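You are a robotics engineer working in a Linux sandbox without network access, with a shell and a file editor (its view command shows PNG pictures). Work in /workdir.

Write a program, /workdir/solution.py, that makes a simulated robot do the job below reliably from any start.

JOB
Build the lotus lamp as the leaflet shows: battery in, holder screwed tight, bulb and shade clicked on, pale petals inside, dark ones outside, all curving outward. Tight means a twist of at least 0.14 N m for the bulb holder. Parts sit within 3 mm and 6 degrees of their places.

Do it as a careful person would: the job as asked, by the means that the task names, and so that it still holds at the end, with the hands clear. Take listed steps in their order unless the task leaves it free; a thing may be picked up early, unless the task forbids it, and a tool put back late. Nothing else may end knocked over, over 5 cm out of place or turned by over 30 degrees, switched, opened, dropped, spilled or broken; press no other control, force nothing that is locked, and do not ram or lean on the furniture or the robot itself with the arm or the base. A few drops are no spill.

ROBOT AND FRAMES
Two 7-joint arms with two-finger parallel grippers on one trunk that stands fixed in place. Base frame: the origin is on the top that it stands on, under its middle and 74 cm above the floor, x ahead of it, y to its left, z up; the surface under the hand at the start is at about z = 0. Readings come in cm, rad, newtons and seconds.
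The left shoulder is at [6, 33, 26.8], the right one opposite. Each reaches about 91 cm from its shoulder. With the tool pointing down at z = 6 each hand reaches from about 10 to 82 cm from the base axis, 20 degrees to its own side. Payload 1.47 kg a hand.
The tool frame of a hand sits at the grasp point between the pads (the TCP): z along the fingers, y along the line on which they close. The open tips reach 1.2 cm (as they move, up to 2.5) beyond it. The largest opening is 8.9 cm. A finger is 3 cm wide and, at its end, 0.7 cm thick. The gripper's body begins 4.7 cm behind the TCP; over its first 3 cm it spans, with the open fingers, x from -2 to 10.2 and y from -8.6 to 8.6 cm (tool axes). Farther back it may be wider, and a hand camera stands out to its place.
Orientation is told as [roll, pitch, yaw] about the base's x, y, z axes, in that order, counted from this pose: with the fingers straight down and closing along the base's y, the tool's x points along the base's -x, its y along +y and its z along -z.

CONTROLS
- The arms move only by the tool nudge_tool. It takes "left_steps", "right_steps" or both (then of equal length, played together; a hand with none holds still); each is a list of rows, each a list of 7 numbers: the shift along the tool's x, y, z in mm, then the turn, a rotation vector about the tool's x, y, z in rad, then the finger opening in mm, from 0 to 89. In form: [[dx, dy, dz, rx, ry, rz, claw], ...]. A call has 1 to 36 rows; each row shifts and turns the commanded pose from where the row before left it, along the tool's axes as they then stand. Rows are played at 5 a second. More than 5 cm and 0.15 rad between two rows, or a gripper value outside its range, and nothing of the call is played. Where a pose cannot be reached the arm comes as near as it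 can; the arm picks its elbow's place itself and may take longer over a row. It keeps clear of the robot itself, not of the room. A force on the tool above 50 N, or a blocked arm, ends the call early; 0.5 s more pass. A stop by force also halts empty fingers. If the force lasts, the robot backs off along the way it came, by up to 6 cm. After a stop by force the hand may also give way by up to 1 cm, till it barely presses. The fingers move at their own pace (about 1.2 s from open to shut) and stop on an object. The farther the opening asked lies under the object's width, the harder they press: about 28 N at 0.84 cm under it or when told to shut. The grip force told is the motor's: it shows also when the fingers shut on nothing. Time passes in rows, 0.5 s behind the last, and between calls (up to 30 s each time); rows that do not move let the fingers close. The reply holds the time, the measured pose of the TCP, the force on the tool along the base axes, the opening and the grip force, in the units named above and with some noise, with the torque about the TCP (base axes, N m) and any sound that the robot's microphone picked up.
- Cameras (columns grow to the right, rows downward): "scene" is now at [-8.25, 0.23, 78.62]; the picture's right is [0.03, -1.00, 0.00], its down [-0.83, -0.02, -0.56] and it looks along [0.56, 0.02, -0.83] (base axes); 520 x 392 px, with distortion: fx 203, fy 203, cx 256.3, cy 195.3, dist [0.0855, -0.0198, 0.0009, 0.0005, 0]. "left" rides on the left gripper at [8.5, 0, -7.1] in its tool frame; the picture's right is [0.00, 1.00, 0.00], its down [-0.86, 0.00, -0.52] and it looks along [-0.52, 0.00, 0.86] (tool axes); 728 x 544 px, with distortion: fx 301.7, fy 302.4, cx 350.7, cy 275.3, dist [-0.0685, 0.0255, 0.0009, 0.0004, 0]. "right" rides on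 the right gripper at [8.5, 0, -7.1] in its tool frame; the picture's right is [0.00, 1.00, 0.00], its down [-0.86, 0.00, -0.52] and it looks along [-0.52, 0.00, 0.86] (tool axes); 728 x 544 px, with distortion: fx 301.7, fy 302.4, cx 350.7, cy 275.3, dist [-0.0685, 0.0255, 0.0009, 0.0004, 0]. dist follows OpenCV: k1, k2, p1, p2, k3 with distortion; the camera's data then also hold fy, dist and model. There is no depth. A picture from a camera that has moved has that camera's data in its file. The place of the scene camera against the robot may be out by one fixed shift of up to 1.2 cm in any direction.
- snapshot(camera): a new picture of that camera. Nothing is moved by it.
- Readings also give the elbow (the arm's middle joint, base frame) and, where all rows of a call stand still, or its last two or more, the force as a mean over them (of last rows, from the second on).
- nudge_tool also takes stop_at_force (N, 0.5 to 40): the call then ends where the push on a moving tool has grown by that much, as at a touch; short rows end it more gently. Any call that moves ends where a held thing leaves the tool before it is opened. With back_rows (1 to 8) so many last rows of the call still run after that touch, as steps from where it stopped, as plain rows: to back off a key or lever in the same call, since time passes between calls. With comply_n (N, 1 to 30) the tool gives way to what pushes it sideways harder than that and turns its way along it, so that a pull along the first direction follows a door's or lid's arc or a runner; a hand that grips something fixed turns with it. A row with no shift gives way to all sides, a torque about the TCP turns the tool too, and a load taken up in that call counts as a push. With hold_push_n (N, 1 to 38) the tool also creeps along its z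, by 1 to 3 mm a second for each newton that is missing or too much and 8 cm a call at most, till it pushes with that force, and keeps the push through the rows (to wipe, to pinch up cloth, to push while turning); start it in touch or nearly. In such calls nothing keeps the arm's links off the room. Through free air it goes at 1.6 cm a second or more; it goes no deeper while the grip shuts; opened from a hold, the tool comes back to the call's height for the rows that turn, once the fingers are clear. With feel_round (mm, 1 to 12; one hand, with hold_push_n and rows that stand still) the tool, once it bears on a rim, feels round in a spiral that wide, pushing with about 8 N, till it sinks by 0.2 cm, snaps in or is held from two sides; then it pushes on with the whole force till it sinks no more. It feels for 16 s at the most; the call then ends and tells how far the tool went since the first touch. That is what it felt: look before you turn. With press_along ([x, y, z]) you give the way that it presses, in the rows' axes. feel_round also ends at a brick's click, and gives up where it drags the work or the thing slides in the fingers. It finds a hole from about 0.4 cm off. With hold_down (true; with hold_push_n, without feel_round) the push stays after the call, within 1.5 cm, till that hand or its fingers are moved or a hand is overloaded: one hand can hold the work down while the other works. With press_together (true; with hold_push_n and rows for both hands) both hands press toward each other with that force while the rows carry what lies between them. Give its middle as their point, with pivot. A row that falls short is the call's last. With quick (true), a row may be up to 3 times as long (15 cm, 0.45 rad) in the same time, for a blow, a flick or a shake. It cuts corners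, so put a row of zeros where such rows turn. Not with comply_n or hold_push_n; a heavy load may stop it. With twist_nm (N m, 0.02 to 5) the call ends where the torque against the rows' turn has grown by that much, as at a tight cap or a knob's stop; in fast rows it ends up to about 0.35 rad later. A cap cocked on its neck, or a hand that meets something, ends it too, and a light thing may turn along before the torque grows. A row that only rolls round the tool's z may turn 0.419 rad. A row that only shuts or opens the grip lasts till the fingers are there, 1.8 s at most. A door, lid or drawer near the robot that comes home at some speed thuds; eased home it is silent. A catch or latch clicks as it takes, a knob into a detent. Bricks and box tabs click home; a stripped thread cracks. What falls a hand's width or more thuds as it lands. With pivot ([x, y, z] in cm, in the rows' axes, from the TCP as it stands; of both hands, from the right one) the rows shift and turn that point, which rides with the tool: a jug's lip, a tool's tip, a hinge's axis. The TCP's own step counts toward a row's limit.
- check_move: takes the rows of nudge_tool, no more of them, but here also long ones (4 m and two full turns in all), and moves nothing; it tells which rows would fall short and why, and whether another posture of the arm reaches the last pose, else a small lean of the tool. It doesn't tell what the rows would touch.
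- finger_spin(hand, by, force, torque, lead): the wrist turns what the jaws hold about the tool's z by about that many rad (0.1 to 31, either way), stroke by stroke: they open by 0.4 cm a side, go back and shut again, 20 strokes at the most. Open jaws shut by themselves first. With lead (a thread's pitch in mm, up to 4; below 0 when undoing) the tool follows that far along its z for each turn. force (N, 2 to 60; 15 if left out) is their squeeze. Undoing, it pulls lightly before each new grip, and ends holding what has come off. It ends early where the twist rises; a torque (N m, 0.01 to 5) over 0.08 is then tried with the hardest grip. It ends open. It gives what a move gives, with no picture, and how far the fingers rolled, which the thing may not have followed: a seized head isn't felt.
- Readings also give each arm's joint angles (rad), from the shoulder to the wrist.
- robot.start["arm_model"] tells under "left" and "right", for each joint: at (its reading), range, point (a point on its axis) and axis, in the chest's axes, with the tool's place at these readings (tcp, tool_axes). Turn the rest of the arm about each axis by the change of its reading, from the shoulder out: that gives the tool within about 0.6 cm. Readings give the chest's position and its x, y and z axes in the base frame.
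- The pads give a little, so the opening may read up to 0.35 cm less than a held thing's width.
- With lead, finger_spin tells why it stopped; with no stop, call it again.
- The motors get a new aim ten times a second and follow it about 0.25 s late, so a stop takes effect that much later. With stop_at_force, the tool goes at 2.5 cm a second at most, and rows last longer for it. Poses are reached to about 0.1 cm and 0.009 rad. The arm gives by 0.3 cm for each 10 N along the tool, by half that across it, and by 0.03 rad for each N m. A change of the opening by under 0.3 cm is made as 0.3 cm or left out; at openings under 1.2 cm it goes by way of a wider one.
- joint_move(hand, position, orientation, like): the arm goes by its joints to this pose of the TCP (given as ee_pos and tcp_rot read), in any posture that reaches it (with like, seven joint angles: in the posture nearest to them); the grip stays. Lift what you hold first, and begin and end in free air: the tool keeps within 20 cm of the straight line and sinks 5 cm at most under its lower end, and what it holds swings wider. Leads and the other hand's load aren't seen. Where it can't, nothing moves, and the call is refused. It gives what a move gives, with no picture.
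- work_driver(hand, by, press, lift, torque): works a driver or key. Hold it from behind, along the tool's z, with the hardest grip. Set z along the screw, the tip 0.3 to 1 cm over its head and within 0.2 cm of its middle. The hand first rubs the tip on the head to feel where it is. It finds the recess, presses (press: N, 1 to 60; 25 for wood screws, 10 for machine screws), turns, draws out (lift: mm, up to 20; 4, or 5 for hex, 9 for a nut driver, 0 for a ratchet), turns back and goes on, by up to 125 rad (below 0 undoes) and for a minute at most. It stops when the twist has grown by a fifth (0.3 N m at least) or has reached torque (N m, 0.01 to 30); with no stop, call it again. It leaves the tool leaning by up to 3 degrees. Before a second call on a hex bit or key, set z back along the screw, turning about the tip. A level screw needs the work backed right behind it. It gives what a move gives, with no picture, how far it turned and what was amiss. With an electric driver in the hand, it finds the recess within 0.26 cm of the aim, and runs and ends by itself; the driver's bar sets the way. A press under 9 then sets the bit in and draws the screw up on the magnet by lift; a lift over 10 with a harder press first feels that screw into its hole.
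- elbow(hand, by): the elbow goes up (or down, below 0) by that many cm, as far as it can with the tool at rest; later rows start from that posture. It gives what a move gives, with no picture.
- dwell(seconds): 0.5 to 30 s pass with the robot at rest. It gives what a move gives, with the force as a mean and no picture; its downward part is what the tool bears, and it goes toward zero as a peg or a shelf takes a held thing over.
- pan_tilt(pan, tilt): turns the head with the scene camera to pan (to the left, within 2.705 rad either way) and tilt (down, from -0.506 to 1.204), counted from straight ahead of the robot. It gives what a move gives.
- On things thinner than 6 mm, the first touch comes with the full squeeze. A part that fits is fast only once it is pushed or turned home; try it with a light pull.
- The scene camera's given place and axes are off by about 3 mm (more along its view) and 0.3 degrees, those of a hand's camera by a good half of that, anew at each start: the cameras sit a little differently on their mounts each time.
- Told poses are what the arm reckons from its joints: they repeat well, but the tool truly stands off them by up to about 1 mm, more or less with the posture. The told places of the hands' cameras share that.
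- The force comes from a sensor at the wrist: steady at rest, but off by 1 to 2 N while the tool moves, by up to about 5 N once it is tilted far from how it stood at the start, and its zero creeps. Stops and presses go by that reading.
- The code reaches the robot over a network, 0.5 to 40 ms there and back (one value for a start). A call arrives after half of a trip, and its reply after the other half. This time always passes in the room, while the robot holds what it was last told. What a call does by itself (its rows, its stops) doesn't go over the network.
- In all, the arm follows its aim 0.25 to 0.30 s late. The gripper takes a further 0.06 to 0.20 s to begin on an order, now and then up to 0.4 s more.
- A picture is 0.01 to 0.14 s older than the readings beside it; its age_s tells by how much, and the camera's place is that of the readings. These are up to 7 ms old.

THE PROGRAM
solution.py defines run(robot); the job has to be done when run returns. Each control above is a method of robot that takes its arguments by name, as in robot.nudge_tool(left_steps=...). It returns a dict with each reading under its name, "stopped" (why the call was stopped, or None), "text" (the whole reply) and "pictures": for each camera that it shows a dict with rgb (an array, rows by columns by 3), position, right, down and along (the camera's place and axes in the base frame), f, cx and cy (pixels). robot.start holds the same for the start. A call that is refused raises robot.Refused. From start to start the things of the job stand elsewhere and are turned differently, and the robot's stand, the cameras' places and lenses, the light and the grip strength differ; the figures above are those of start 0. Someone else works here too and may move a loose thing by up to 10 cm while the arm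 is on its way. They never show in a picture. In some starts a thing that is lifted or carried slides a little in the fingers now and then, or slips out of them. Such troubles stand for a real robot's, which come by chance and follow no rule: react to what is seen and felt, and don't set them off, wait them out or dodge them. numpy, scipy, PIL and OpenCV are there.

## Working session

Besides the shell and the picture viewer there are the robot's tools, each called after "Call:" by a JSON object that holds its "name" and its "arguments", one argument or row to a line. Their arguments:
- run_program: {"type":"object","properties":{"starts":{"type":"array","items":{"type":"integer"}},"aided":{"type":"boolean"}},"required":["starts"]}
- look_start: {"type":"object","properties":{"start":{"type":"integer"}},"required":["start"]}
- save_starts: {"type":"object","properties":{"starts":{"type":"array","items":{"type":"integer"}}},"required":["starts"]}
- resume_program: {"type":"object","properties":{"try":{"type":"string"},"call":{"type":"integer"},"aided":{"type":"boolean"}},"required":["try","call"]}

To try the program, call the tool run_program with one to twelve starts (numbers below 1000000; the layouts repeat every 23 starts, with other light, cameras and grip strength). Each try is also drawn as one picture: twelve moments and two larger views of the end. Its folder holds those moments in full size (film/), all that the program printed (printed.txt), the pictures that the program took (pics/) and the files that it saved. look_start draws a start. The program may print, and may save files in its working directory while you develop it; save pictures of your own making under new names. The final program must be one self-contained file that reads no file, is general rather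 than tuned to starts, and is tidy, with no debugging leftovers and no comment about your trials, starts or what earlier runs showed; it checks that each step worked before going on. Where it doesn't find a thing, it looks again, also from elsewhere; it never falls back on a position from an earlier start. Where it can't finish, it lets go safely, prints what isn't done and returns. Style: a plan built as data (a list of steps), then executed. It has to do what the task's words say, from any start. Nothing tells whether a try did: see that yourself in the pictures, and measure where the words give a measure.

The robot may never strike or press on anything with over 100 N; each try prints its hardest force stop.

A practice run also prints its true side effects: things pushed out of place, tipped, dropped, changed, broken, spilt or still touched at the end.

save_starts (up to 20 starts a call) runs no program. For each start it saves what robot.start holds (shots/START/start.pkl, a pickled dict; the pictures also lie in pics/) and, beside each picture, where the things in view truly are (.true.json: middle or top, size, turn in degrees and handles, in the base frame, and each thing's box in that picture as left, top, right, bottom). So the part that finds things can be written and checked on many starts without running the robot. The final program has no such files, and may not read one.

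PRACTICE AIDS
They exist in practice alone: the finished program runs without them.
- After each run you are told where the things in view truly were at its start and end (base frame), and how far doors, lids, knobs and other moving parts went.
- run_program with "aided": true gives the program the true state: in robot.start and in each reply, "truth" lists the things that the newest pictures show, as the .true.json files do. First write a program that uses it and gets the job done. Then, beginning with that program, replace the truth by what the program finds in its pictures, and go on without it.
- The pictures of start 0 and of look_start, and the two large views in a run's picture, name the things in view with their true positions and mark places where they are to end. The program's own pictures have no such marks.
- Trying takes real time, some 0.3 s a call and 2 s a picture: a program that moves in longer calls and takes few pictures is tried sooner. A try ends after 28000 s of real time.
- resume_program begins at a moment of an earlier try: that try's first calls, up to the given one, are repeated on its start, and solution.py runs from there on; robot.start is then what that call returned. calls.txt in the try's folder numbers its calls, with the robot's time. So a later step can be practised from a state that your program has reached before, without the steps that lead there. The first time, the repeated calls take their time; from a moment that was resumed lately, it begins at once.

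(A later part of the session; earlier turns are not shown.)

```bash
cd /workdir; R=$(ls -d runs/*start0 | tail -1); echo $R; grep RES $R/log.txt; sed -n '/p4 face/,$p' $R/log.txt | cut -c1-170 | head -40
```

```text
runs/010_start0
RES p5 tab
RES 0.0 1.6 0.6 1.6 0.7 False
RES 0.1 1.6 2.2 1.6 2.5 False
RES 0.2 1.6 4.5 1.6 4.0 False
RES 0.3 1.6 7.2 1.6 8.1 False
RES 0.45 1.6 10.9 1.6 10.2 False
RES 0.6 1.56 16.5 1.56 15.8 False
RES 0.8 1.56 19.0 1.56 18.9 False
RES 9 1.4 27.9 1.36 27.8 True
RES p3 edge
RES -0.3 4.37 2.2 4.37 1.5 False
RES -0.15 4.37 4.7 4.37 4.4 False
RES 0.0 4.33 6.6 4.33 7.2 False
RES 0.1 4.33 10.0 4.33 10.4 False
RES 0.2 4.29 13.2 4.29 13.0 False
RES 0.3 4.29 15.5 4.29 15.4 False
RES 0.45 4.29 16.6 4.29 16.3 False
RES 0.6 4.13 16.6 4.13 16.9 False
RES 0.8 4.02 24.6 4.02 23.9 True
RES p4 face
RES p4 face
#63 t103.6 nudge R [62.94, -9.57, 15.62] [-0.002, -0.005, 1.973] F[-0.1, -0.1, -0.1] w2.77 g0.1  
#64 t104.9 nudge R [62.99, -9.61, 5.65] [0.0, -0.003, 1.971] F[0.3, -0.1, 0.6] w2.77 g0.1  
#65 t106.5 nudge R [63.01, -9.62, 3.59] [0.0, -0.003, 1.971] F[-0.3, 0.1, 0.5] w2.77 g0.1 {'stop_at_force': 4} 
#66 t107.7 nudge R [63.01, -9.62, 3.6] [0.0, -0.003, 1.971] F[-0.5, 0.0, 0.2] w1.6 g3.0  
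#67 t108.9 nudge R [62.94, -9.55, 15.66] [-0.002, -0.002, 1.97] F[0.0, -0.2, -0.5] w1.6 g2.7  
#68 t110.9 nudge R [42.01, -8.0, 26.06] [0.0, -0.599, 1.569] F[-0.6, 0.2, 0.0] w1.6 g2.5  
#69 t112.9 joint L [41.98, 8.43, 33.91] [-1.051, 0.0, 0.0] F[-1.2, -0.1, -0.3] w8.89 g0.2 q[ 1.6 -1.1 -1.1  2.5 -0.1  0.7 -2.6]  
#70 t114.9 nudge L [41.98, 8.47, 33.93] [-1.051, 0.0, 0.0] F[-0.9, -0.2, -0.2] w2.38 g0.0  
#71 snap left
#72 t117.3 nudge L [42.03, 1.5, 29.94] [-1.051, 0.002, 0.0] F[-1.0, -0.1, -0.2] w2.38 g0.1  
#73 snap left
#74 t118.8 nudge L [42.03, 1.47, 29.96] [-1.056, 0.002, 0.0] F[-1.5, -1.8, 0.9] w0.51 g6.9  
#75 t120.0 nudge R [41.99, -7.95, 26.03] [0.003, -0.599, 1.569] F[-0.4, 0.1, -0.3] w2.96 g0.0  
#76 t120.9 nudge R [41.94, -11.39, 30.96] [0.002, -0.599, 1.571] F[-0.8, -0.1, -0.3] w2.96 g0.1  
#77 snap left
#78 t123.6 nudge L [42.04, 1.5, 29.94] [-1.051, 0.0, 0.0] F[-1.1, -0.2, -0.1] w0.47 g6.4  
#79 t129.2 nudge L [42.04, 1.5, 29.94] [-1.051, 0.0, 0.0] F[-1.3, -0.3, -0.4] w0.47 g6.6  
#80 t131.7 nudge L [42.04, 1.5, 29.94] [-1.051, 0.0, 0.0] F[-1.2, -0.2, -0.3] w0.47 g6.5  
#81 t134.7 joint L [42.03, 10.04, 32.02] [-0.202, -0.002, 1.569] F[-0.6, 0.1, 0.0] w0.47 g6.6 q[ 1.6 -0.5 -0.8  2.1 -0.5  1.3 -0.6]  
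#82 t140.7 joint R [42.04, -4.25, 19.09] [3.142, 1.491, 1.571] F[-1.1, -0.1, -1.6] w2.96 g0.0 q[ 0.5  0.3 -0.4  2.5  1.8  1.7 -2.8]  
#83 snap right
the right arm finds no way to [36.  2. 20.]
#84 t142.1 nudge R [47.79, 2.05, 19.57] [3.121, 1.436, 2.093] F[-0.9, -0.6, -1.4] w2.96 g0.1  
#85 snap right
the right arm finds no way to [49.  8. 20.]
#86 t143.4 nudge L [41.98, 20.02, 31.98] [-0.204, 0.0, 1.566] F[-0.5, 0.0, -0.1] w0.47 g7.2  
#87 t147.5 joint R [42.0, -11.99, 30.0] [-0.003, -0.002, -3.136] F[-0.1, 0.4, 0.3] w2.96 g0.0 q[ 0.5 -0.2 -0.   2.1  0.   1.3  0.5]  
#88 t151.3 joint L [41.93, 0.26, 21.54] [3.109, 1.491, -1.602] F[-1.8, -0.7, -0.9] w0.47 g6.7 q[ 0.5  0.2 -0.3  2.5  1.8  1.6 -2.7]  
#89 t152.8 nudge R [42.0, -11.97, 29.99] [-0.004, -0.003, -3.14] F[-0.3, 0.4, 0.2] w8.89 g0.1  
#90 snap left
#91 t154.3 nudge R [42.0, -11.97, 29.98] [-0.004, -0.003, -3.14] F[-0.4, 0.2, -0.1] w5.5 g0.0  
#92 snap left
#93 t155.7 nudge R [42.0, -11.97, 29.98] [-0.004, -0.003, -3.14] F[-0.1, 0.2, 0.0] w2.5 g0.1  
#94 snap left
#95 t156.9 nudge R [42.0, -11.97, 29.97] [-0.004, -0.003, -3.14] F[-0.3, 0.1, -0.1] w0.39 g0.1  
#96 snap left
#97 t159.5 joint R [41.99, -11.98, 29.98] [0.0, -0.002, 1.574] F[0.0, 0.0, -0.1] w0.39 g0.1 q[ 0.5 -0.2  0.   2.1  0.   1.3  2.1]  
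#98 t163.8 joint R [42.0, -14.01, 29.95] [0.002, 0.002, -1.568] F[-0.1, 0.2, -0.3] w0.39 g0.1 q[ 0.5 -0.2 -0.1  2.1 -0.   1.3 -1.1]  
#99 t165.8 nudge R [42.0, -14.03, 29.94] [0.002, 0.002, -1.569] F[-0.1, 0.5, -0.1] w8.89 g0.1  
```

```bash
cd /workdir && ls && cat src/00_head.py && cat src/10_arms.py
```

```text
__pycache__
dev
mk.sh
mont.py
pics
runs
shots
solution.py
src
start0
tr.py
v
"""Builds the lotus lamp with two arms, from parts that lie scattered over the board.

Lengths are in cm, angles in rad, and a pose is a 4 x 4 matrix in the base frame.
"""
import itertools

import cv2
import numpy as np
from scipy import ndimage
from scipy.spatial import cKDTree
from scipy.spatial.transform import Rotation

cv2.setNumThreads(1)

# ---------------------------------------------------------------------------- geometry

EX, EY, EZ = np.eye(3)
FINGERS_DOWN = np.diag([-1.0, 1.0, -1.0])


class Trouble(Exception):
    """An attempt failed; the step may be tried afresh."""


def unit(v):
    v = np.asarray(v, float)
    return v / np.maximum(np.linalg.norm(v, axis=-1, keepdims=True), 1e-9)


def spin(vector):
    return Rotation.from_rotvec(vector).as_matrix()


def unspin(matrix):
    return Rotation.from_matrix(matrix).as_rotvec()


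def frame(axes=np.eye(3), origin=(0, 0, 0)):
    pose = np.eye(4)
    pose[:3, :3], pose[:3, 3] = axes, origin
    return pose


def shift(x=0.0, y=0.0, z=0.0):
    return frame(origin=(x, y, z))


def turn(axis, angle):
    return frame(spin(np.asarray(axis, float) * angle))


def inverse(pose):
    return frame(pose[:3, :3].T, -pose[:3, :3].T @ pose[:3, 3])


def carry(pose, points):
    return np.asarray(points) @ pose[:3, :3].T + pose[:3, 3]


def aim(z, x, origin=(0, 0, 0)):
    """The pose with this z axis whose x axis lies nearest to x."""
    z = unit(z)
    y = unit(np.cross(z, x))
    return frame(np.c_[np.cross(y, z), y, z], origin)


def heading(angle):
    return np.array([np.cos(angle), np.sin(angle), 0.0])


def tool_pose(origin, roll=0.0, pitch=0.0, yaw=0.0):
    return frame(Rotation.from_euler('xyz', [roll, pitch, yaw]).as_matrix() @ FINGERS_DOWN, origin)


def apart(a, b):
    """Distance and angle between two poses."""
    return np.linalg.norm(a[:3, 3] - b[:3, 3]), np.linalg.norm(unspin(a[:3, :3].T @ b[:3, :3]))


def angle_between(a, b):
    return np.arccos(np.clip(unit(a) @ unit(b), -1, 1))


def blend(a, b, share):
    axes = a[:3, :3] @ spin(share * unspin(a[:3, :3].T @ b[:3, :3]))
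    return frame(axes, a[:3, 3] + share * (b[:3, 3] - a[:3, 3]))


# ---------------------------------------------------------------------------- arms

FULL_OPEN = 8.9
CAMERA = frame(np.c_[EY, unit([-0.8567, 0, -0.5156]), unit([-0.5156, 0, 0.8567])], (8.5, 0, -7.1))
WALL_Y = -64.0


def tip_reach(width):
    """How far the fingertips stand beyond the TCP at this opening."""
    return np.sqrt(5.5 ** 2 - (width / 2 - 0.9) ** 2) - 3.0


def hand_balls(width):
    """Balls (x, y, z, radius) round the hand and wrist, in the tool frame."""
    tip, half = tip_reach(width), width / 2
    balls = [(0, 0, -7.8, 4.4), (0, 0, -12, 4.8), (0, 0, -18, 5.0), (0, 0, -24, 6.5),
             (8.7, 0, -7.6, 3.2), (5.5, 0, -11, 2.5)]
    for side in (-1, 1):
        balls += [(0, side * (half + 0.5), tip - 1.2, 1.9), (0, side * (half + 1.2), tip - 3.6, 2.0),
                  (0, side * (half + 2.3), tip - 6.0, 1.9), (0, side * 3.6, -6.8, 2.6)]
    return np.array(balls, float)


class Chain:
    """Kinematics of one arm, for many postures at a time."""

    def __init__(self, model, chest):
        self.at = np.array(model['at'])
        self.low, self.high = np.array(model['range']).T + [[0.1], [-0.1]]
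        self.low[0] = 0.1                     # below this the shoulder's housing sweeps the leaflet
        self.low[3] = 0.55                    # short of the stretched elbow
        self.points = carry(chest, model['point'])
        self.axes = unit(model['axis']) @ chest[:3, :3].T
        self.tool = chest @ frame(spin(unspin(np.array(model['tool_axes']).T)), model['tcp'])
        self.cross = np.array([np.cross(np.eye(3), axis) for axis in self.axes])

    def forward(self, q):
        """Tool poses, joint points and joint axes."""
        angle = (q - self.at)[..., None, None]
        turns = np.eye(3) + np.sin(angle) * self.cross + (1 - np.cos(angle)) * (self.cross @ self.cross)
        points, axes = np.empty((2, len(q), 7, 3))
        rot, offset = np.broadcast_to(np.eye(3), (len(q), 3, 3)), 0.0
        for i in range(7):
            points[:, i], axes[:, i] = rot @ self.points[i] + offset, rot @ self.axes[i]
            rot = rot @ turns[:, i]
            offset = points[:, i] - rot @ self.points[i]
        tools = np.tile(np.eye(4), (len(q), 1, 1))
        tools[:, :3, :3], tools[:, :3, 3] = rot @ self.tool[:3, :3], rot @ self.tool[:3, 3] + offset
        return tools, points, axes

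    def solve(self, goals, seeds, rounds=36, settle=True):
        """Postures near the seeds that reach the goals, and which of them do.

        With settle the spare freedom is used to keep off the joints' ends.
        """
        q, weight = np.array(seeds, float), np.ones(np.shape(seeds))
        for k in range(rounds + 1):
            tools, points, axes = self.forward(q)
            error = np.c_[(goals[..., :3, 3] - tools[:, :3, 3]) / 25,
                          unspin(goals[..., :3, :3] @ tools[:, :3, :3].transpose(0, 2, 1))]
            if k == rounds:
                break
            jac = np.concatenate([np.cross(axes, tools[:, None, :3, 3] - points) / 25, axes], 2)
            pull = np.zeros_like(q)
            if settle and k < rounds - 6:
                pull = 0.5 * (np.clip(q, self.low + 0.4, self.high - 0.4) - q)
            weighted = jac * weight[..., None]
            rest = error - np.einsum('nij,ni->nj', jac, pull)
            normal = jac.transpose(0, 2, 1) @ weighted + 3e-4 * np.eye(6)
            step = pull + (weighted @ np.linalg.solve(normal, rest[..., None]))[..., 0]
            q += step * np.minimum(1, 0.4 / (np.abs(step).max(1, keepdims=True) + 1e-9))
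            if settle:
                q[:, 6] = (q[:, 6] + np.pi) % (2 * np.pi) - np.pi
                held = np.clip(q[:, :6], self.low[:6], self.high[:6])
                weight[:, :6] = np.where(held == q[:, :6], 1.0, 0.03)
                q[:, :6] = held
        inside = ((q > self.low - 0.05) & (q < self.high + 0.05)).all(1)
        return q, inside & (np.abs(error).max(1) < 2e-3)

    def strain(self, q):
        """How awkward the postures are."""
        near_end = np.clip(q, self.low + 0.35, self.high - 0.35) - q
        straight_wrist = np.maximum(0, 0.4 - np.abs(q[..., 5]))
        return (20 * (near_end ** 2).sum(-1) + 12 * straight_wrist ** 2 + 0.15 * q[..., 4] ** 2
                + 0.15 * q[..., 2] ** 2 + 0.15 * q[..., 1] ** 2)


class Arm:
    """One arm: its readings, its moves and what it holds."""

    SEEDS = np.array([[q1, 0.2, 0.4 - q1, 1.8, q5, q6, 0.0]
                      for q1 in (0.5, 1.4) for q5, q6 in ((0, 1.2), (1.3, 1.2), (-1.3, 1.2), (0, -0.6))])

    def __init__(self, body, name):
        self.body, self.name = body, name
        self.side = 1 if name == 'left' else -1
        start = body.robot.start
        chest = frame(np.array(start['chest axes']).T, start['chest position'])
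        self.chain = Chain(start['arm_model'][name], chest)
        self.target = self.pose
        self.opening = min(FULL_OPEN, self.width)
        self.load = None                      # points of the held thing, in the tool frame

    def reading(self, key):
        return np.array(self.body.reply[f'{self.name}_{key}'], float)

    pose = property(lambda self: tool_pose(self.reading('ee_pos'), *self.reading('tcp_rot')))
    joints = property(lambda self: self.reading('joint angles'))
    width = property(lambda self: float(self.reading('gripper_width')))
    force = property(lambda self: self.reading('wrist_force'))
    torque = property(lambda self: self.reading('wrist_torque'))
    other = property(lambda self: self.body.arms['right' if self.name == 'left' else 'left'])

    def balls(self, q, hand=True):
        """Centres and radii of balls round the arm, and round its hand and load, in each posture."""
        tools, points, axes = self.chain.forward(q)
        shoulder, upper, elbow, wrist = (points[:, i] for i in (1, 2, 3, 4))
        back = axes[:, 4] * np.sum(axes[:, 4] * (elbow - wrist), 1, keepdims=True)
        centres = np.stack([(shoulder + 2 * upper) / 3, elbow] + [wrist + back * s for s in (0.8, 0.55, 0.28, 0)], 1)
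        radii = np.array([7.5, 9.0, 7.0, 6.5, 7.5, 8.0])
        local = hand_balls(max(self.width, self.opening))
        if not hand:
            local = local[2:4]
        elif self.load is not None:
            local = np.r_[local, np.c_[self.load, np.full(len(self.load), 0.8)]]
        placed = local[:, :3] @ tools[:, :3, :3].transpose(0, 2, 1) + tools[:, None, :3, 3]
        return np.concatenate([centres, placed], 1), np.r_[radii, local[:, 3]]

    def room(self, q, hand=True, other=True):
        """The least gap to the room, the things and the other arm, in each posture."""
        centres, radii = self.balls(q, hand)
        gap = np.minimum(centres[..., 2] - 1.0, centres[..., 1] - WALL_Y)
        gap = np.minimum(gap, self.body.obstacles.query(centres, distance_upper_bound=15)[0])
        if other:
            theirs, their_radii = self.other.balls(self.other.joints[None])
            between = np.linalg.norm(centres[:, :, None] - theirs[0], axis=-1) - their_radii
            gap = np.minimum(gap, between.min(-1))
        return (gap - radii).min(1)

    def postures(self, goals, other=False):
        """For each goal the postures that reach it with the arm in the clear, and their costs."""
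        seeds = np.r_[self.joints[None], self.SEEDS]
        q = np.tile(seeds, (len(goals), 1))
        wanted = np.repeat(np.array(goals), len(seeds), 0)
        tools, _, axes = self.chain.forward(q)
        along = np.sum(axes[:, 6] * tools[:, :3, 2], 1)
        mix = tools[:, :3, :3].transpose(0, 2, 1) @ wanted[:, :3, :3]
        q[:, 6] += along * np.arctan2(mix[:, 1, 0] - mix[:, 0, 1], mix[:, 0, 0] + mix[:, 1, 1])
        q, reached = self.chain.solve(wanted, q)
        cost = np.full(len(q), np.inf)
        if reached.any():
            room = self.room(q[reached], hand=False, other=other)
            cost[reached] = np.where(room > 0.5, self.chain.strain(q[reached]) + 0.2 * np.maximum(0, 4 - room), np.inf)
        return q.reshape(len(goals), -1, 7), cost.reshape(len(goals), -1)

    def follow(self, q, poses):
        """The postures in which straight moves through the poses would leave the arm; None if it can't."""
        path, last = [q], self.chain.forward(q[None])[0][0]
        for pose in poses:
            distance, angle = apart(last, pose)
            count = int(max(distance / 3, angle / 0.15)) + 1
            for k in range(count):
                q, reached = self.chain.solve(blend(last, pose, (k + 1) / count), path[-1][None], 3, settle=False)
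                if not reached[0] or np.abs(q[0] - path[-1]).max() > 0.45:
                    return None
                path.append(q[0])
            last = pose

    def clear(self, path):
        """Whether the postures keep a margin, which may shrink to what there is at the two ends."""
        room = self.room(path)
        tools = self.chain.forward(path)[0][:, :3, 3]
        need = np.full(len(path), 2.0)
        for end in (0, -1):
            need = np.minimum(need, room[end] - 0.3 + 0.15 * np.linalg.norm(tools - tools[end], axis=1))
        return (room >= need).all()

    def swing_clear(self, a, b):
        path = np.linspace(a, b, int(np.abs(b - a).max() / 0.07) + 3)
        tools = self.chain.forward(path)[0][:, :3, 3]
        strays = np.linalg.norm(tools - np.linspace(tools[0], tools[-1], len(tools)), axis=1).max()
        return strays < 18 and tools[:, 2].min() > tools[[0, -1], 2].min() - 4.5 and self.clear(path)

    def route(self, goal):
        """Postures to swing through on the way to the goal posture."""
        start = self.joints
        if self.swing_clear(start, goal):
            return [goal]
        mids = np.array([start + share * (goal - start) for share in (0.5, 0.2, 0.8)])
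        tools = self.chain.forward(mids)[0]
        offsets = [(0, 0, 7), (0, 0, 14), (-4, 10, 8), (-6, 22, 12), (6, 8, 10)]
        wanted = np.array([shift(x, self.side * y, z) @ tool for x, y, z in offsets for tool in tools])
        vias, reached = self.chain.solve(wanted, np.tile(mids, (len(offsets), 1)), 14, settle=False)
        rests = [[0.5, -0.3, -0.4, 2.0, 0, 1.4, q7] for q7 in (start[6], goal[6])]
        vias = np.r_[vias[reached], rests]
        vias = vias[self.room(vias) > 2]
        first = [via for via in vias if self.swing_clear(start, via)]
        last = [via for via in vias if self.swing_clear(via, goal)]
        for a, b in sorted(itertools.product(first, last), key=lambda pair: np.abs(pair[0] - pair[1]).sum()):
            if np.array_equal(a, b):
                return [a, goal]
            if self.swing_clear(a, b):
                return [a, b, goal]
        return None

    def swing(self, q, pose=None):
        pose = self.chain.forward(q[None])[0][0] if pose is None else pose
        angles = Rotation.from_matrix(pose[:3, :3] @ FINGERS_DOWN).as_euler('xyz')
        self.body.call('joint_move', hand=self.name, position=pose[:3, 3].tolist(),
                       orientation=angles.tolist(), like=q.tolist())
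        self.target = pose
        if self.body.reply['stopped'] or apart(self.pose, pose)[0] > 1:
            self.target = self.pose
            raise Trouble(f'the {self.name} arm was stopped on its way: {self.body.reply["stopped"]}')

    def travel(self, goal, then=(), opening=None):
        """Goes through free air to the goal, in a posture that also serves the straight moves to follow."""
        def serves(q):
            path = self.follow(q, then)
            return path is not None and self.room(path, hand=False, other=False).min() > 0.3

        distance, angle = apart(self.pose, goal)
        if distance < 25 and angle < 1.2:
            path = self.follow(self.joints, [goal])
            if path is not None and self.chain.strain(path[-1]) < 3 and self.clear(path) and serves(path[-1]):
                return self.slide(goal, opening=opening, must=True)
        (q,), (cost,) = self.postures([goal], other=True)
        cost = cost + 0.4 * np.abs(q - self.joints) @ [1, 1, 1, 1, 0.7, 0.7, 0.3]
        for i in np.argsort(cost)[:min(5, np.isfinite(cost).sum())]:
            route = self.route(q[i]) if serves(q[i]) else None
            if route:
                for via in route[:-1]:
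                    self.swing(via)
                self.swing(q[i], goal)
                if opening is not None and opening != self.opening:
                    self.grip(opening)
                return None
        raise Trouble(f'the {self.name} arm finds no way to {goal[:3, 3].round()}')

    def rows(self, poses, step=4.0, turn_step=0.14):
        rows, last = [], self.target
        for pose in poses:
            distance, angle = apart(last, pose)
            count = max(1, int(np.ceil(max(distance / step, angle / turn_step))))
            line = [blend(last, pose, k / count) for k in range(count + 1)]
            for a, b in zip(line, line[1:]):
                move = inverse(a) @ b
                rows.append([*(10 * move[:3, 3]).tolist(), *unspin(move[:3, :3]).tolist(), 10 * self.opening])
            last = pose
        return rows

    def play(self, rows, **options):
        """Plays the rows and returns why they were stopped, or None."""
        for first in range(0, len(rows), 36):
            stopped = self.body.call('nudge_tool', **{f'{self.name}_steps': rows[first:first + 36]}, **options)['stopped']
            if stopped:
                self.target = self.pose
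                return stopped
        return None

    def slide(self, *poses, step=4.0, opening=None, must=False, **options):
        """Moves the tool along straight lines and returns why it was stopped, or None."""
        if opening is not None:
            self.opening = float(np.clip(opening, 0, FULL_OPEN))
        rows, self.target = self.rows(poses, step), poses[-1]
        stopped = self.play(rows, **options)
        if 'hold_push_n' in options or 'comply_n' in options or apart(self.pose, self.target)[0] > 1.2:
            self.target = self.pose
        if must and (stopped or apart(self.pose, poses[-1])[0] > 1.2):
            raise Trouble(f'the {self.name} hand fell short: {stopped}')
        return stopped

    def grip(self, opening):
        """Sets the fingers and returns the opening that they reach."""
        self.slide(self.target, opening=opening)
        return self.width


class Body:
    """The robot: its latest reply, its two arms and the points that they must keep clear of."""

    def __init__(self, robot):
        self.robot, self.reply = robot, robot.start
        self.obstacles = None
        self.arms = {name: Arm(self, name) for name in ('left', 'right')}

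    def call(self, control, **arguments):
        try:
            self.reply = getattr(self.robot, control)(**arguments)
        except self.robot.Refused as refusal:
            raise Trouble(f'{control} was refused: {refusal}') from refusal
        return self.reply
```

```bash
cd /workdir && ls dev runs v && cat dev/devlib.py dev/mont.py dev/meas.py dev/m_base.py dev/m_petal.py dev/x2.py
```

```text
dev:
base0.npy
devlib.py
e1.py
e2.py
e3.py
e4.py
e5.py
lib0.py
m_base.py
m_petal.py
meas.py
mont.py
petal0.npz
x1.py
x2.py

runs:
002_start1
004_start0
005_start0
006_start10
006_start19
006_start2
006_start3
007_start3
008_start0
009_start0
010_start0

v:
a.png
b.png
c.png
m0.png
m12.png
m16.png
m20.png
m3.png
m6.png
m9.png
scene0.png

# ======== development aids (not part of the final program)
import sys, time, pickle, warnings, traceback
warnings.filterwarnings('ignore')
np.set_printoptions(precision=2, suppress=True, linewidth=170)
class Spy:
    """Logs every call to log.txt."""
    def __init__(s, robot):
        s.r = robot; s.start = robot.start; s.Refused = robot.Refused; s.n = 0
        s.out = sys.stdout; sys.stdout = open('log.txt', 'w', buffering=1)
    def __getattr__(s, name):
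        f = getattr(s.r, name)
        def g(**k):
            s.n += 1
            try: r = f(**k)
            except s.Refused as e:
                print(f'#{s.n} {name} REFUSED {e}'); raise
            if name == 'snapshot': print(f'#{s.n} snap {k["camera"]}'); return r
            if 'clock' not in r: return r
            hs = [h for h in ('left', 'right') if h + '_steps' in k or k.get('hand') == h]
            opt = {a: b for a, b in k.items() if not a.endswith('_steps') and a not in ('hand', 'position', 'orientation', 'like')}
            extra = [l for l in r['text'].split('\n') if not l.startswith(('left_', 'right_', 'chest', 'head', 'clock', 'left joints', 'right joints', 'truth'))]
            print(f'#{s.n} t{r["clock"]} {name[:5]}', *[f'{h[0].upper()} {r[h+"_ee_pos"]} {r[h+"_tcp_rot"]} F{r[h+"_wrist_force"]} w{r[h+"_gripper_width"]} g{r[h+"_gripper_force"]}' + (f' q{np.round(r[h+"_joint angles"],1)}' if name=='joint_move' else '') for h in hs], opt or '', ' | '.join(extra)[:330])
            s.last = r
            return r
        return g
def grab(robot, cam, name):
    pic = robot.snapshot(camera=cam)['pictures'][cam]; pickle.dump(pic, open(name + '.pkl', 'wb')); return pic
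def crude(base=(44, -3)):
    a, b = np.meshgrid(np.linspace(0, 1, 18), np.linspace(-24, 24, 33))
    leaf = np.c_[(base[0] - 17 - 13.5 * a).ravel(), (base[1] + b).ravel(), (23 * a).ravel()]
    a, b = np.meshgrid(np.arange(28, 66, 2.), np.arange(-46, 46, 2.))
    return cKDTree(np.r_[leaf, np.c_[a.ravel(), b.ravel(), np.full(a.size, 4.5)]])
import sys,pickle,cv2,numpy as np
# usage: mont.py out cols scale files... (pkl or png); optional crop via env CROP=x0,y0,x1,y1
import os
out,cols,sc=sys.argv[1],int(sys.argv[2]),float(sys.argv[3])
ims=[]
for f in sys.argv[4:]:
    im=pickle.load(open(f,'rb'))['rgb'][:,:,::-1] if f.endswith('pkl') else cv2.imread(f)
    if os.environ.get('CROP'):
        a=list(map(int,os.environ['CROP'].split(',')));im=im[a[1]:a[3],a[0]:a[2]]
    im=cv2.resize(im,None,fx=sc,fy=sc,interpolation=cv2.INTER_CUBIC if sc>1 else cv2.INTER_AREA)
    if os.environ.get('LAB'): cv2.putText(im,os.path.basename(f)[:-4],(4,16),0,0.5,(0,255,255),1,cv2.LINE_AA)
    ims.append(im)
h=max(i.shape[0] for i in ims);w=max(i.shape[1] for i in ims)
ims=[cv2.copyMakeBorder(i,0,h-i.shape[0],0,w-i.shape[1],0) for i in ims]
while len(ims)%cols: ims.append(np.zeros_like(ims[0]))
cv2.imwrite(out,np.vstack([np.hstack(ims[i:i+cols]) for i in range(0,len(ims),cols)]))
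import sys; sys.path.insert(0,'/workdir/dev')
from lib0 import *
from scipy.optimize import least_squares
class V:
    def __init__(s,f):
        d=pickle.load(open(f,'rb')) if isinstance(f,str) else f; s.d=d; s.rgb=d['rgb']; s.p0=np.array(d['position']); s.R0=Rot.from_matrix(np.array([d['right'],d['down'],d['along']]).T).as_matrix()
        s.K=np.array([[d['f'],0,d['cx']],[0,d['fy'],d['cy']],[0,0,1.]]); s.dist=np.array(d['dist'],float); s.set(np.zeros(6))
    def set(s,dl): s.p=s.p0+s.R0@dl[:3]; s.R=s.R0@rv(dl[3:])
    def proj(s,X):
        c=(np.asarray(X,float)-s.p)@s.R; x=c[...,0]/c[...,2]; y=c[...,1]/c[...,2]; r=x*x+y*y; k1,k2,p1,p2,k3=s.dist
        g=1+r*(k1+r*(k2+r*k3))
        return np.stack([s.K[0,0]*(x*g+2*p1*x*y+p2*(r+2*x*x))+s.K[0,2], s.K[1,1]*(y*g+p1*(r+2*y*y)+2*p2*x*y)+s.K[1,2]],-1)
    def ray(s,uv):
        n=cv2.undistortPoints(np.array(uv,float).reshape(-1,1,2),s.K,s.dist).reshape(-1,2)
        d=np.c_[n,np.ones(len(n))]@s.R.T; return d/np.linalg.norm(d,axis=1)[:,None]
    def onz(s,uv,z):
        d=s.ray(uv); return s.p+d*((z-s.p[2])/d[:,2])[:,None]
    def plane(s,o,ex,ey,w,h,res):
        a,b=np.meshgrid(np.arange(int(w/res))*res,np.arange(int(h/res))*res)
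        uv=s.proj(np.array(o)+a[...,None]*np.array(ex)+b[...,None]*np.array(ey)).astype(np.float32)
        return cv2.remap(s.rgb,uv[...,0],uv[...,1],cv2.INTER_CUBIC)
def tri(vs,uvs):
    A=np.zeros((3,3));b=np.zeros(3)
    for v,uv in zip(vs,uvs):
        d=v.ray([uv])[0];M=np.eye(3)-np.outer(d,d);A+=M;b+=M@v.p
    X=np.linalg.solve(A,b); return X,[np.round(v.proj(X)-uv,1) for v,uv in zip(vs,uvs)]
def sample(img,uv):
    uv=uv.astype(np.float32); return cv2.remap(img,uv[...,0],uv[...,1],cv2.INTER_LINEAR,borderMode=cv2.BORDER_REPLICATE)
def search(img,uv,n,rng):
    t=np.arange(-rng-1,rng+1.01,0.5); pr=sample(img,uv[:,None]+t[None,:,None]*n[:,None])
    g=pr[:,:-2]-pr[:,2:]; tt=t[1:-1]; k=np.clip((g*np.exp(-0.5*(tt/(rng*1.0))**2)).argmax(1),1,len(tt)-2); i=np.arange(len(k))
    a,b,c=g[i,k-1],g[i,k],g[i,k+1]; off=np.clip(0.5*(a-c)/np.minimum(a-2*b+c,-1e-6),-1,1)
    return tt[k]+0.5*off,b
def draw(v,pts,box,sc=3,col=(0,255,0)):
    im=cv2.resize(v.rgb[box[1]:box[3],box[0]:box[2],::-1],None,fx=sc,fy=sc,interpolation=cv2.INTER_CUBIC)
    for u in (v.proj(pts)-box[:2]+0.5)*sc-0.5:
        if abs(u).max()<1e4: cv2.circle(im,(int(u[0]*16),int(u[1]*16)),14,col,-1,cv2.LINE_AA,4)
    return im
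from meas import *
vs=[V(f'/workdir/runs/005_start0/base{i}.pkl') for i in range(4)]+[V(f'/workdir/runs/004_start0/base{i}.pkl') for i in range(2)]
c=tri([vs[0],vs[5],vs[4]],[(180+278/2.6,70+365/2.6),(1025-728,792-544),(296,761-544)]);print(c)
print(tri([vs[0],vs[5],vs[4]],[(180+284/2.6,70+124/2.6),(1016-728,702-544),(297,679-544)]))
print(tri([vs[0],vs[5],vs[4]],[(180+652/2.6,70+216/2.6),(1153-728,737-544),(421,710-544)]))
def rect(w,t):
    s=np.linspace(-0.7,0.7,5);P=[];N=[]
    for sg in(-1,1):
        P+=[(a*w/2,sg*t/2) for a in s];N+=[(0,sg)]*5
        P+=[(sg*w/2,a*t/2) for a in s[::2]*0.7];N+=[(sg,0)]*3
    return np.array(P),np.array(N,float)
def model(x):
    cx,cy,yaw=x[6:9];out=[];nn=[]
    for j,(r,z,tl) in enumerate((x[9:12],x[12:15])):
        for k in range(8):
            a=yaw+(k+j/2)*np.pi/4;er=np.array([np.cos(a),np.sin(a),0]);et=np.array([-np.sin(a),np.cos(a),0]);ez=np.array([0,0,1.])
            ax=ez*np.cos(tl)+er*np.sin(tl);ey=er*np.cos(tl)-ez*np.sin(tl);c=np.array([cx,cy,z])+r*er
            P,N=rect(x[15],x[16]);out.append(c+P[:,:1]*et+P[:,1:]*ey);nn.append(N[:,:1]*et+N[:,1:]*ey)
            P,N=rect(x[17],x[18]);out.append(c+P[:,:1]*et+P[:,1:]*ey-x[19]*ax);nn.append(-(N[:,:1]*et+N[:,1:]*ey))
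    a=np.linspace(0,2*np.pi,40,endpoint=False);e=np.c_[np.cos(a),np.sin(a),0*a]
    out.append([cx,cy,x[20]]+e*x[21]);nn.append(-e)
    return np.vstack(out),np.vstack(nn)
x=np.r_[np.zeros(6),c[0][:2],0,4.6,4.3,0.15,8.0,4.2,0.4,2.3,1.45,1.7,0.9,0.15,c[0][2],1.65]
if len(sys.argv)>1: x[9:15]=list(map(float,sys.argv[1:7]))
for rng in (5,4,3,2,2,1.5,1.5):
    obs=[]
    for v in vs:
        v.set(x[:6]);P,N=model(x);uv=v.proj(P);n=v.proj(P+0.05*N)-uv;T=np.cross(N,[0,0,1.]);t=v.proj(P+.05*T)-uv;t/=np.linalg.norm(t,axis=1)[:,None];n-=t*(n*t).sum(1)[:,None];n/=np.linalg.norm(n,axis=1)[:,None]
        img=cv2.GaussianBlur((v.rgb[...,0]*0.5+v.rgb[...,1]*0.5-0.5*v.rgb[...,2]).astype(np.float32),(0,0),0.6)
        d,g=search(img,uv,n,rng);ok=(g>10)&(uv[:,1]<325);obs.append((uv+d[:,None]*n,n,ok))
    def res(x):
        P,N=model(x);r=[]
        for v,(t,n,ok) in zip(vs,obs): v.set(x[:6]);r.append(((v.proj(P)-t)*n).sum(1)[ok])
        return np.r_[np.concatenate(r),x[:3]/0.2,x[3:6]/0.003]
    s=least_squares(res,x,loss='cauchy',f_scale=rng/4);x=s.x;print(x,np.median(abs(s.fun)))
ims=[]
for v in vs[:2]+vs[4:]: v.set(x[:6]);ims.append(draw(v,model(x)[0],[140,50,480,340],2))
cv2.imwrite('/workdir/v/a.png',np.vstack([np.hstack(ims[:2]),np.hstack(ims[2:])]));np.save('/workdir/dev/base0.npy',x)
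from meas import *
R='/workdir/runs/008_start0/'
U=np.array([0,.04,.1,.2,.3,.4,.5,.6,.7,.8,.88,.95,1.0])
def sections(s):
    tw,tt,tl,z0,H,a1,a2,a3,t=s[:9];w=s[9:]
    y=a1*U+a2*U**2+a3*U**3;z=z0+H*U;dy=(a1+2*a2*U+3*a3*U**2)/H;n=np.c_[0*U,np.ones(len(U)),-dy]/np.sqrt(1+dy**2)[:,None]
    c=np.c_[0*U,y,z];ex=np.array([1.,0,0])
    S=np.stack([c+sx*w[:,None]*ex+sy*t/2*n for sx,sy in((1,1),(-1,1),(-1,-1),(1,-1))],1)
    T=np.array([[[sx*tw/2,sy*tt/2,z] for sx,sy in((1,1),(-1,1),(-1,-1),(1,-1))] for z in(0,tl)])
    return np.concatenate([S,T])
NB=len(U)
segs=[(i,i+1,0) for i in range(NB-1)]+[(NB,NB+1,1)]
def sil(v,W):
    uv=v.proj(W);m=np.zeros((2,544*2,728*2),np.uint8);H=[]
    for a,b,c in segs:
        ids=np.r_[a*4:a*4+4,b*4:b*4+4];p=uv.reshape(-1,2)[ids].astype(np.float32);h=cv2.convexHull(p,returnPoints=False)[:,0];H.append((ids[h],c))
        cv2.fillConvexPoly(m[c],np.round((p[h]*2+0.5)*16).astype(np.int32),1,8,4)
    out=[];F=uv.reshape(-1,2)
    for h,c in H:
        cen=F[h].mean(0)
        for a,b in zip(h,np.roll(h,-1)):
            d=F[b]-F[a];L=np.linalg.norm(d)
            if L<2: continue
            n=np.array([d[1],-d[0]])/L;n*=np.sign(n@(F[a]-cen))
            k=max(1,int(L/4))
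            for f in (np.arange(k)+.5)/k:
                q=F[a]+f*d;o=np.round((q+1.5*n)*2).astype(int);i=np.round((q-1.5*n)*2).astype(int)
                if 8<q[0]<720 and 4<q[1]<320 and not m[:,o[1],o[0]].any() and not m[1-c,i[1],i[0]]: out.append((a,b,f,*n,c))
    return np.array(out)
def fit(vs,x,iters=(8,6,4,3,2,2,2)):
    x0=x.copy()
    def W(x): return sections(x[6:])@rv(x[3:6]).T+x[:3]
    for rng in iters:
        obs=[]
        for v in vs:
            o=sil(v,W(x));a,b=o[:,0].astype(int),o[:,1].astype(int);F=W(x).reshape(-1,3);uv=v.proj(F[a]*(1-o[:,2:3])+F[b]*o[:,2:3]);n=o[:,3:5]
            f=cv2.GaussianBlur(v.rgb.astype(np.float32),(0,0),0.7);S=f.sum(2)+40
            pur=300*(f[...,0]*.4+f[...,2]*.6-f[...,1])/S;org=300*(f[...,0]-f[...,1])/S
            d,g=search(pur,uv,n,rng);d2,g2=search(org,uv,n,rng);tab=o[:,5]==1;d[tab]=d2[tab];g[tab]=g2[tab]*1.5
            dark=sample(S,(uv+3*n)[None])[0]<260
            obs.append((a,b,o[:,2:3],uv+d[:,None]*n,n,(g>3)&~dark))
        def res(x):
            F=W(x).reshape(-1,3)
            r=[((v.proj(F[a]*(1-f)+F[b]*f)-t)*n).sum(1)[ok] for v,(a,b,f,t,n,ok) in zip(vs,obs)]
            return np.r_[np.concatenate(r),(x[6:]-x0[6:])/np.r_[.1,.05,.1,.1,1,3,3,3,.1,np.ones(NB)*.5],np.diff(np.diff(x[15:])/np.diff(U))*0.1]
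        s=least_squares(res,x,loss='cauchy',f_scale=rng/4);x=s.x
    print(x,np.median(abs(s.fun)));S=sections(x[6:]).reshape(-1,3);print('size',S.max(0)-S.min(0),'centre',(S.max(0)+S.min(0))/2)
    ims=[]
    for v in vs:
        o=sil(v,W(x));a,b=o[:,0].astype(int),o[:,1].astype(int);F=W(x).reshape(-1,3);c=np.clip(v.proj(F.mean(0)).astype(int),[130,90],[590,400])
        ims.append(draw(v,F[a]*(1-o[:,2:3])+F[b]*o[:,2:3],[c[0]-130,c[1]-90,c[0]+130,c[1]+90],1.4))
    return x,ims
w=np.interp(U,[0,.1,.2,.3,.4,.5,.6,.7,.8,.9,1],[1,1.55,1.9,2.12,2.2,2.17,2.05,1.8,1.45,.95,.2])
p,Rr=pickle.load(open(R+'pose.pk','rb'))
B=Rr@np.c_[[0,-1,0],[0,0,-1],[-1,0,0]]
if np.linalg.det(B)<0: B[:,0]*=-1
B=B@rv([0.29,0,0])
x=np.r_[p+Rr@[0.8,0,1.6],logr(B),1.6,.8,2.4,2.3,9.1,3.3,0.4,-1.3,.38,w]
xp,i1=fit([V(R+f'p{i}.pkl') for i in (0,1,2,4,5,6)],x)
p,Rr=pickle.load(open(R+'posel.pk','rb'))
z=Rr@np.array([0,-0.16,-0.98]);z/=np.linalg.norm(z);B=np.c_[[0,1,0],np.cross(z,[0,1,0]),z]
x=np.r_[p+Rr@[0,-1.85,12.3],logr(B),1.6,.8,2.4,2.3,10.3,5.5,0.5,-1.7,.38,w*2.7/2.2]
xd,i2=fit([V(R+f'd{i}.pkl') for i in (0,1,2,3,4)]+[V(R+'d2.pkl')],x,(12,10,8,6,4,3,2,2,2))
ims=i1+i2;cv2.imwrite('../v/a.png',np.vstack([np.hstack(ims[i:i+4]) for i in(0,4,8)]));np.savez('petal0.npz',xp=xp,xd=xd)
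def truth_pose(t,sg=1):
    y=np.radians(t['yaw']); R=spin(EZ*y)@spin(EX*np.radians(t['tilt'])*sg)
    c=np.array([0,1.1,5.7]) if 'pale' in t['name'] else np.array([0,2.0,6.3])
    return frame(R,np.array(t['centre'])-R@c)
def run(robot):
    robot=Spy(robot); b=Body(robot); b.obstacles=crude(); L,R=b.arms['left'],b.arms['right']
    th=robot.start['truth']; pale=[truth_pose(t) for t in th if 'pale' in t['name']]; dark=[truth_pose(t) for t in th if 'dark' in t['name']]
    L.travel(tool_pose((42,35,28),yaw=1.0))
    def series(a,w,ds,op):
        for d in ds:
            a.grip(max(0,w-d)); cr='crack' in b.reply['text']; w1,g1=a.width,a.reading('gripper_force'); a.play(a.rows([a.target])*8); cr|='crack' in b.reply['text']
            print('RES',d,w1,g1,a.width,a.reading('gripper_force'),cr); a.grip(op)
            if cr: break
    def down(a,T,pt,w,tipz,name):
        print('RES',name)
        p=carry(T,pt); ax=carry(T,[0,0,0])-carry(T,[0,3,11]); p[2]=tipz+tip_reach(w)
        G=aim(-EZ,ax,p); a.travel(shift(z=12)@G,[G],opening=w+1.2); a.slide(shift(z=2)@G); a.slide(G,step=0.4,stop_at_force=4); return G
    D=(0.0,0.1,0.2,0.3,0.45,0.6,0.8,9)
    G=down(R,pale[5],[0,0,0.4],1.6,1.1,'p5 tab'); series(R,1.6,D,2.8); R.slide(shift(z=12)@G)
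    G=down(R,pale[3],[0,1.6,6.2],4.0,1.1,'p3 edge'); series(R,4.0,(-0.3,-0.15)+D,5.4); R.slide(shift(z=12)@G)
    G=down(R,pale[4],[0,0,0.4],1.6,1.1,'p4 face'); R.grip(1.45); hold=inverse(G)@pale[4]; R.slide(shift(z=12)@G)
    H=shift(42,-8,26)@turn(EX,0.6)@aim(-EZ,-EY); R.travel(H); T=H@hold
    P=T@shift(0,2.5,10.2)@turn(EX,-0.2)@frame(np.c_[-EX,EY,-EZ])
    if P[0,0]>0: P=P@turn(EZ,np.pi)
    L.travel(P@shift(z=-8),[P],opening=2.4); grab(robot,'left','pre'); L.slide(P,step=1); grab(robot,'left','at')
    L.grip(0.3); R.grip(3); R.slide(H@shift(z=-6)); grab(robot,'left','held')
    L.play(L.rows([L.target])*10); L.grip(0); L.play(L.rows([L.target])*10)
    L.travel(tool_pose((42,10,32),roll=-0.2,yaw=1.57)); 
    def watch(c,along):
        return aim(along,np.cross(-EZ,along),c)@inverse(CAMERA)
    for i,(c,al) in enumerate([((42,-12,27),(0,1,-0.5)),((32,-5,27),(.6,1,-0.5)),((52,-5,27),(-.6,1,-0.5)),((54,6,30),(-1,.4,-1))]):
        try: R.travel(watch(c,al)); grab(robot,'right',f'w{i}'); pickle.dump(L.pose,open(f'w{i}.pk','wb'))
        except Trouble as e: print(e)
    L.travel(tool_pose((42,20,32),roll=-0.2,yaw=1.57))
    R.travel(tool_pose((42,-12,30),yaw=-3.14))
    L.travel(watch((42,8,29.5),(0,-1,-0.5)))
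    for w in (8.9,5.5,2.5,0.4):
        R.grip(w); grab(robot,'left',f's{w}'); pickle.dump(R.pose,open(f's{w}.pk','wb'))
    R.travel(tool_pose((42,-12,30),yaw=-4.71))
    R.travel(tool_pose((42,-14,30),yaw=-1.57))
    for w in (8.9,5.5,2.5,0.4):
        R.grip(w); grab(robot,'left',f'g{w}'); pickle.dump(R.pose,open(f'g{w}.pk','wb'))
```

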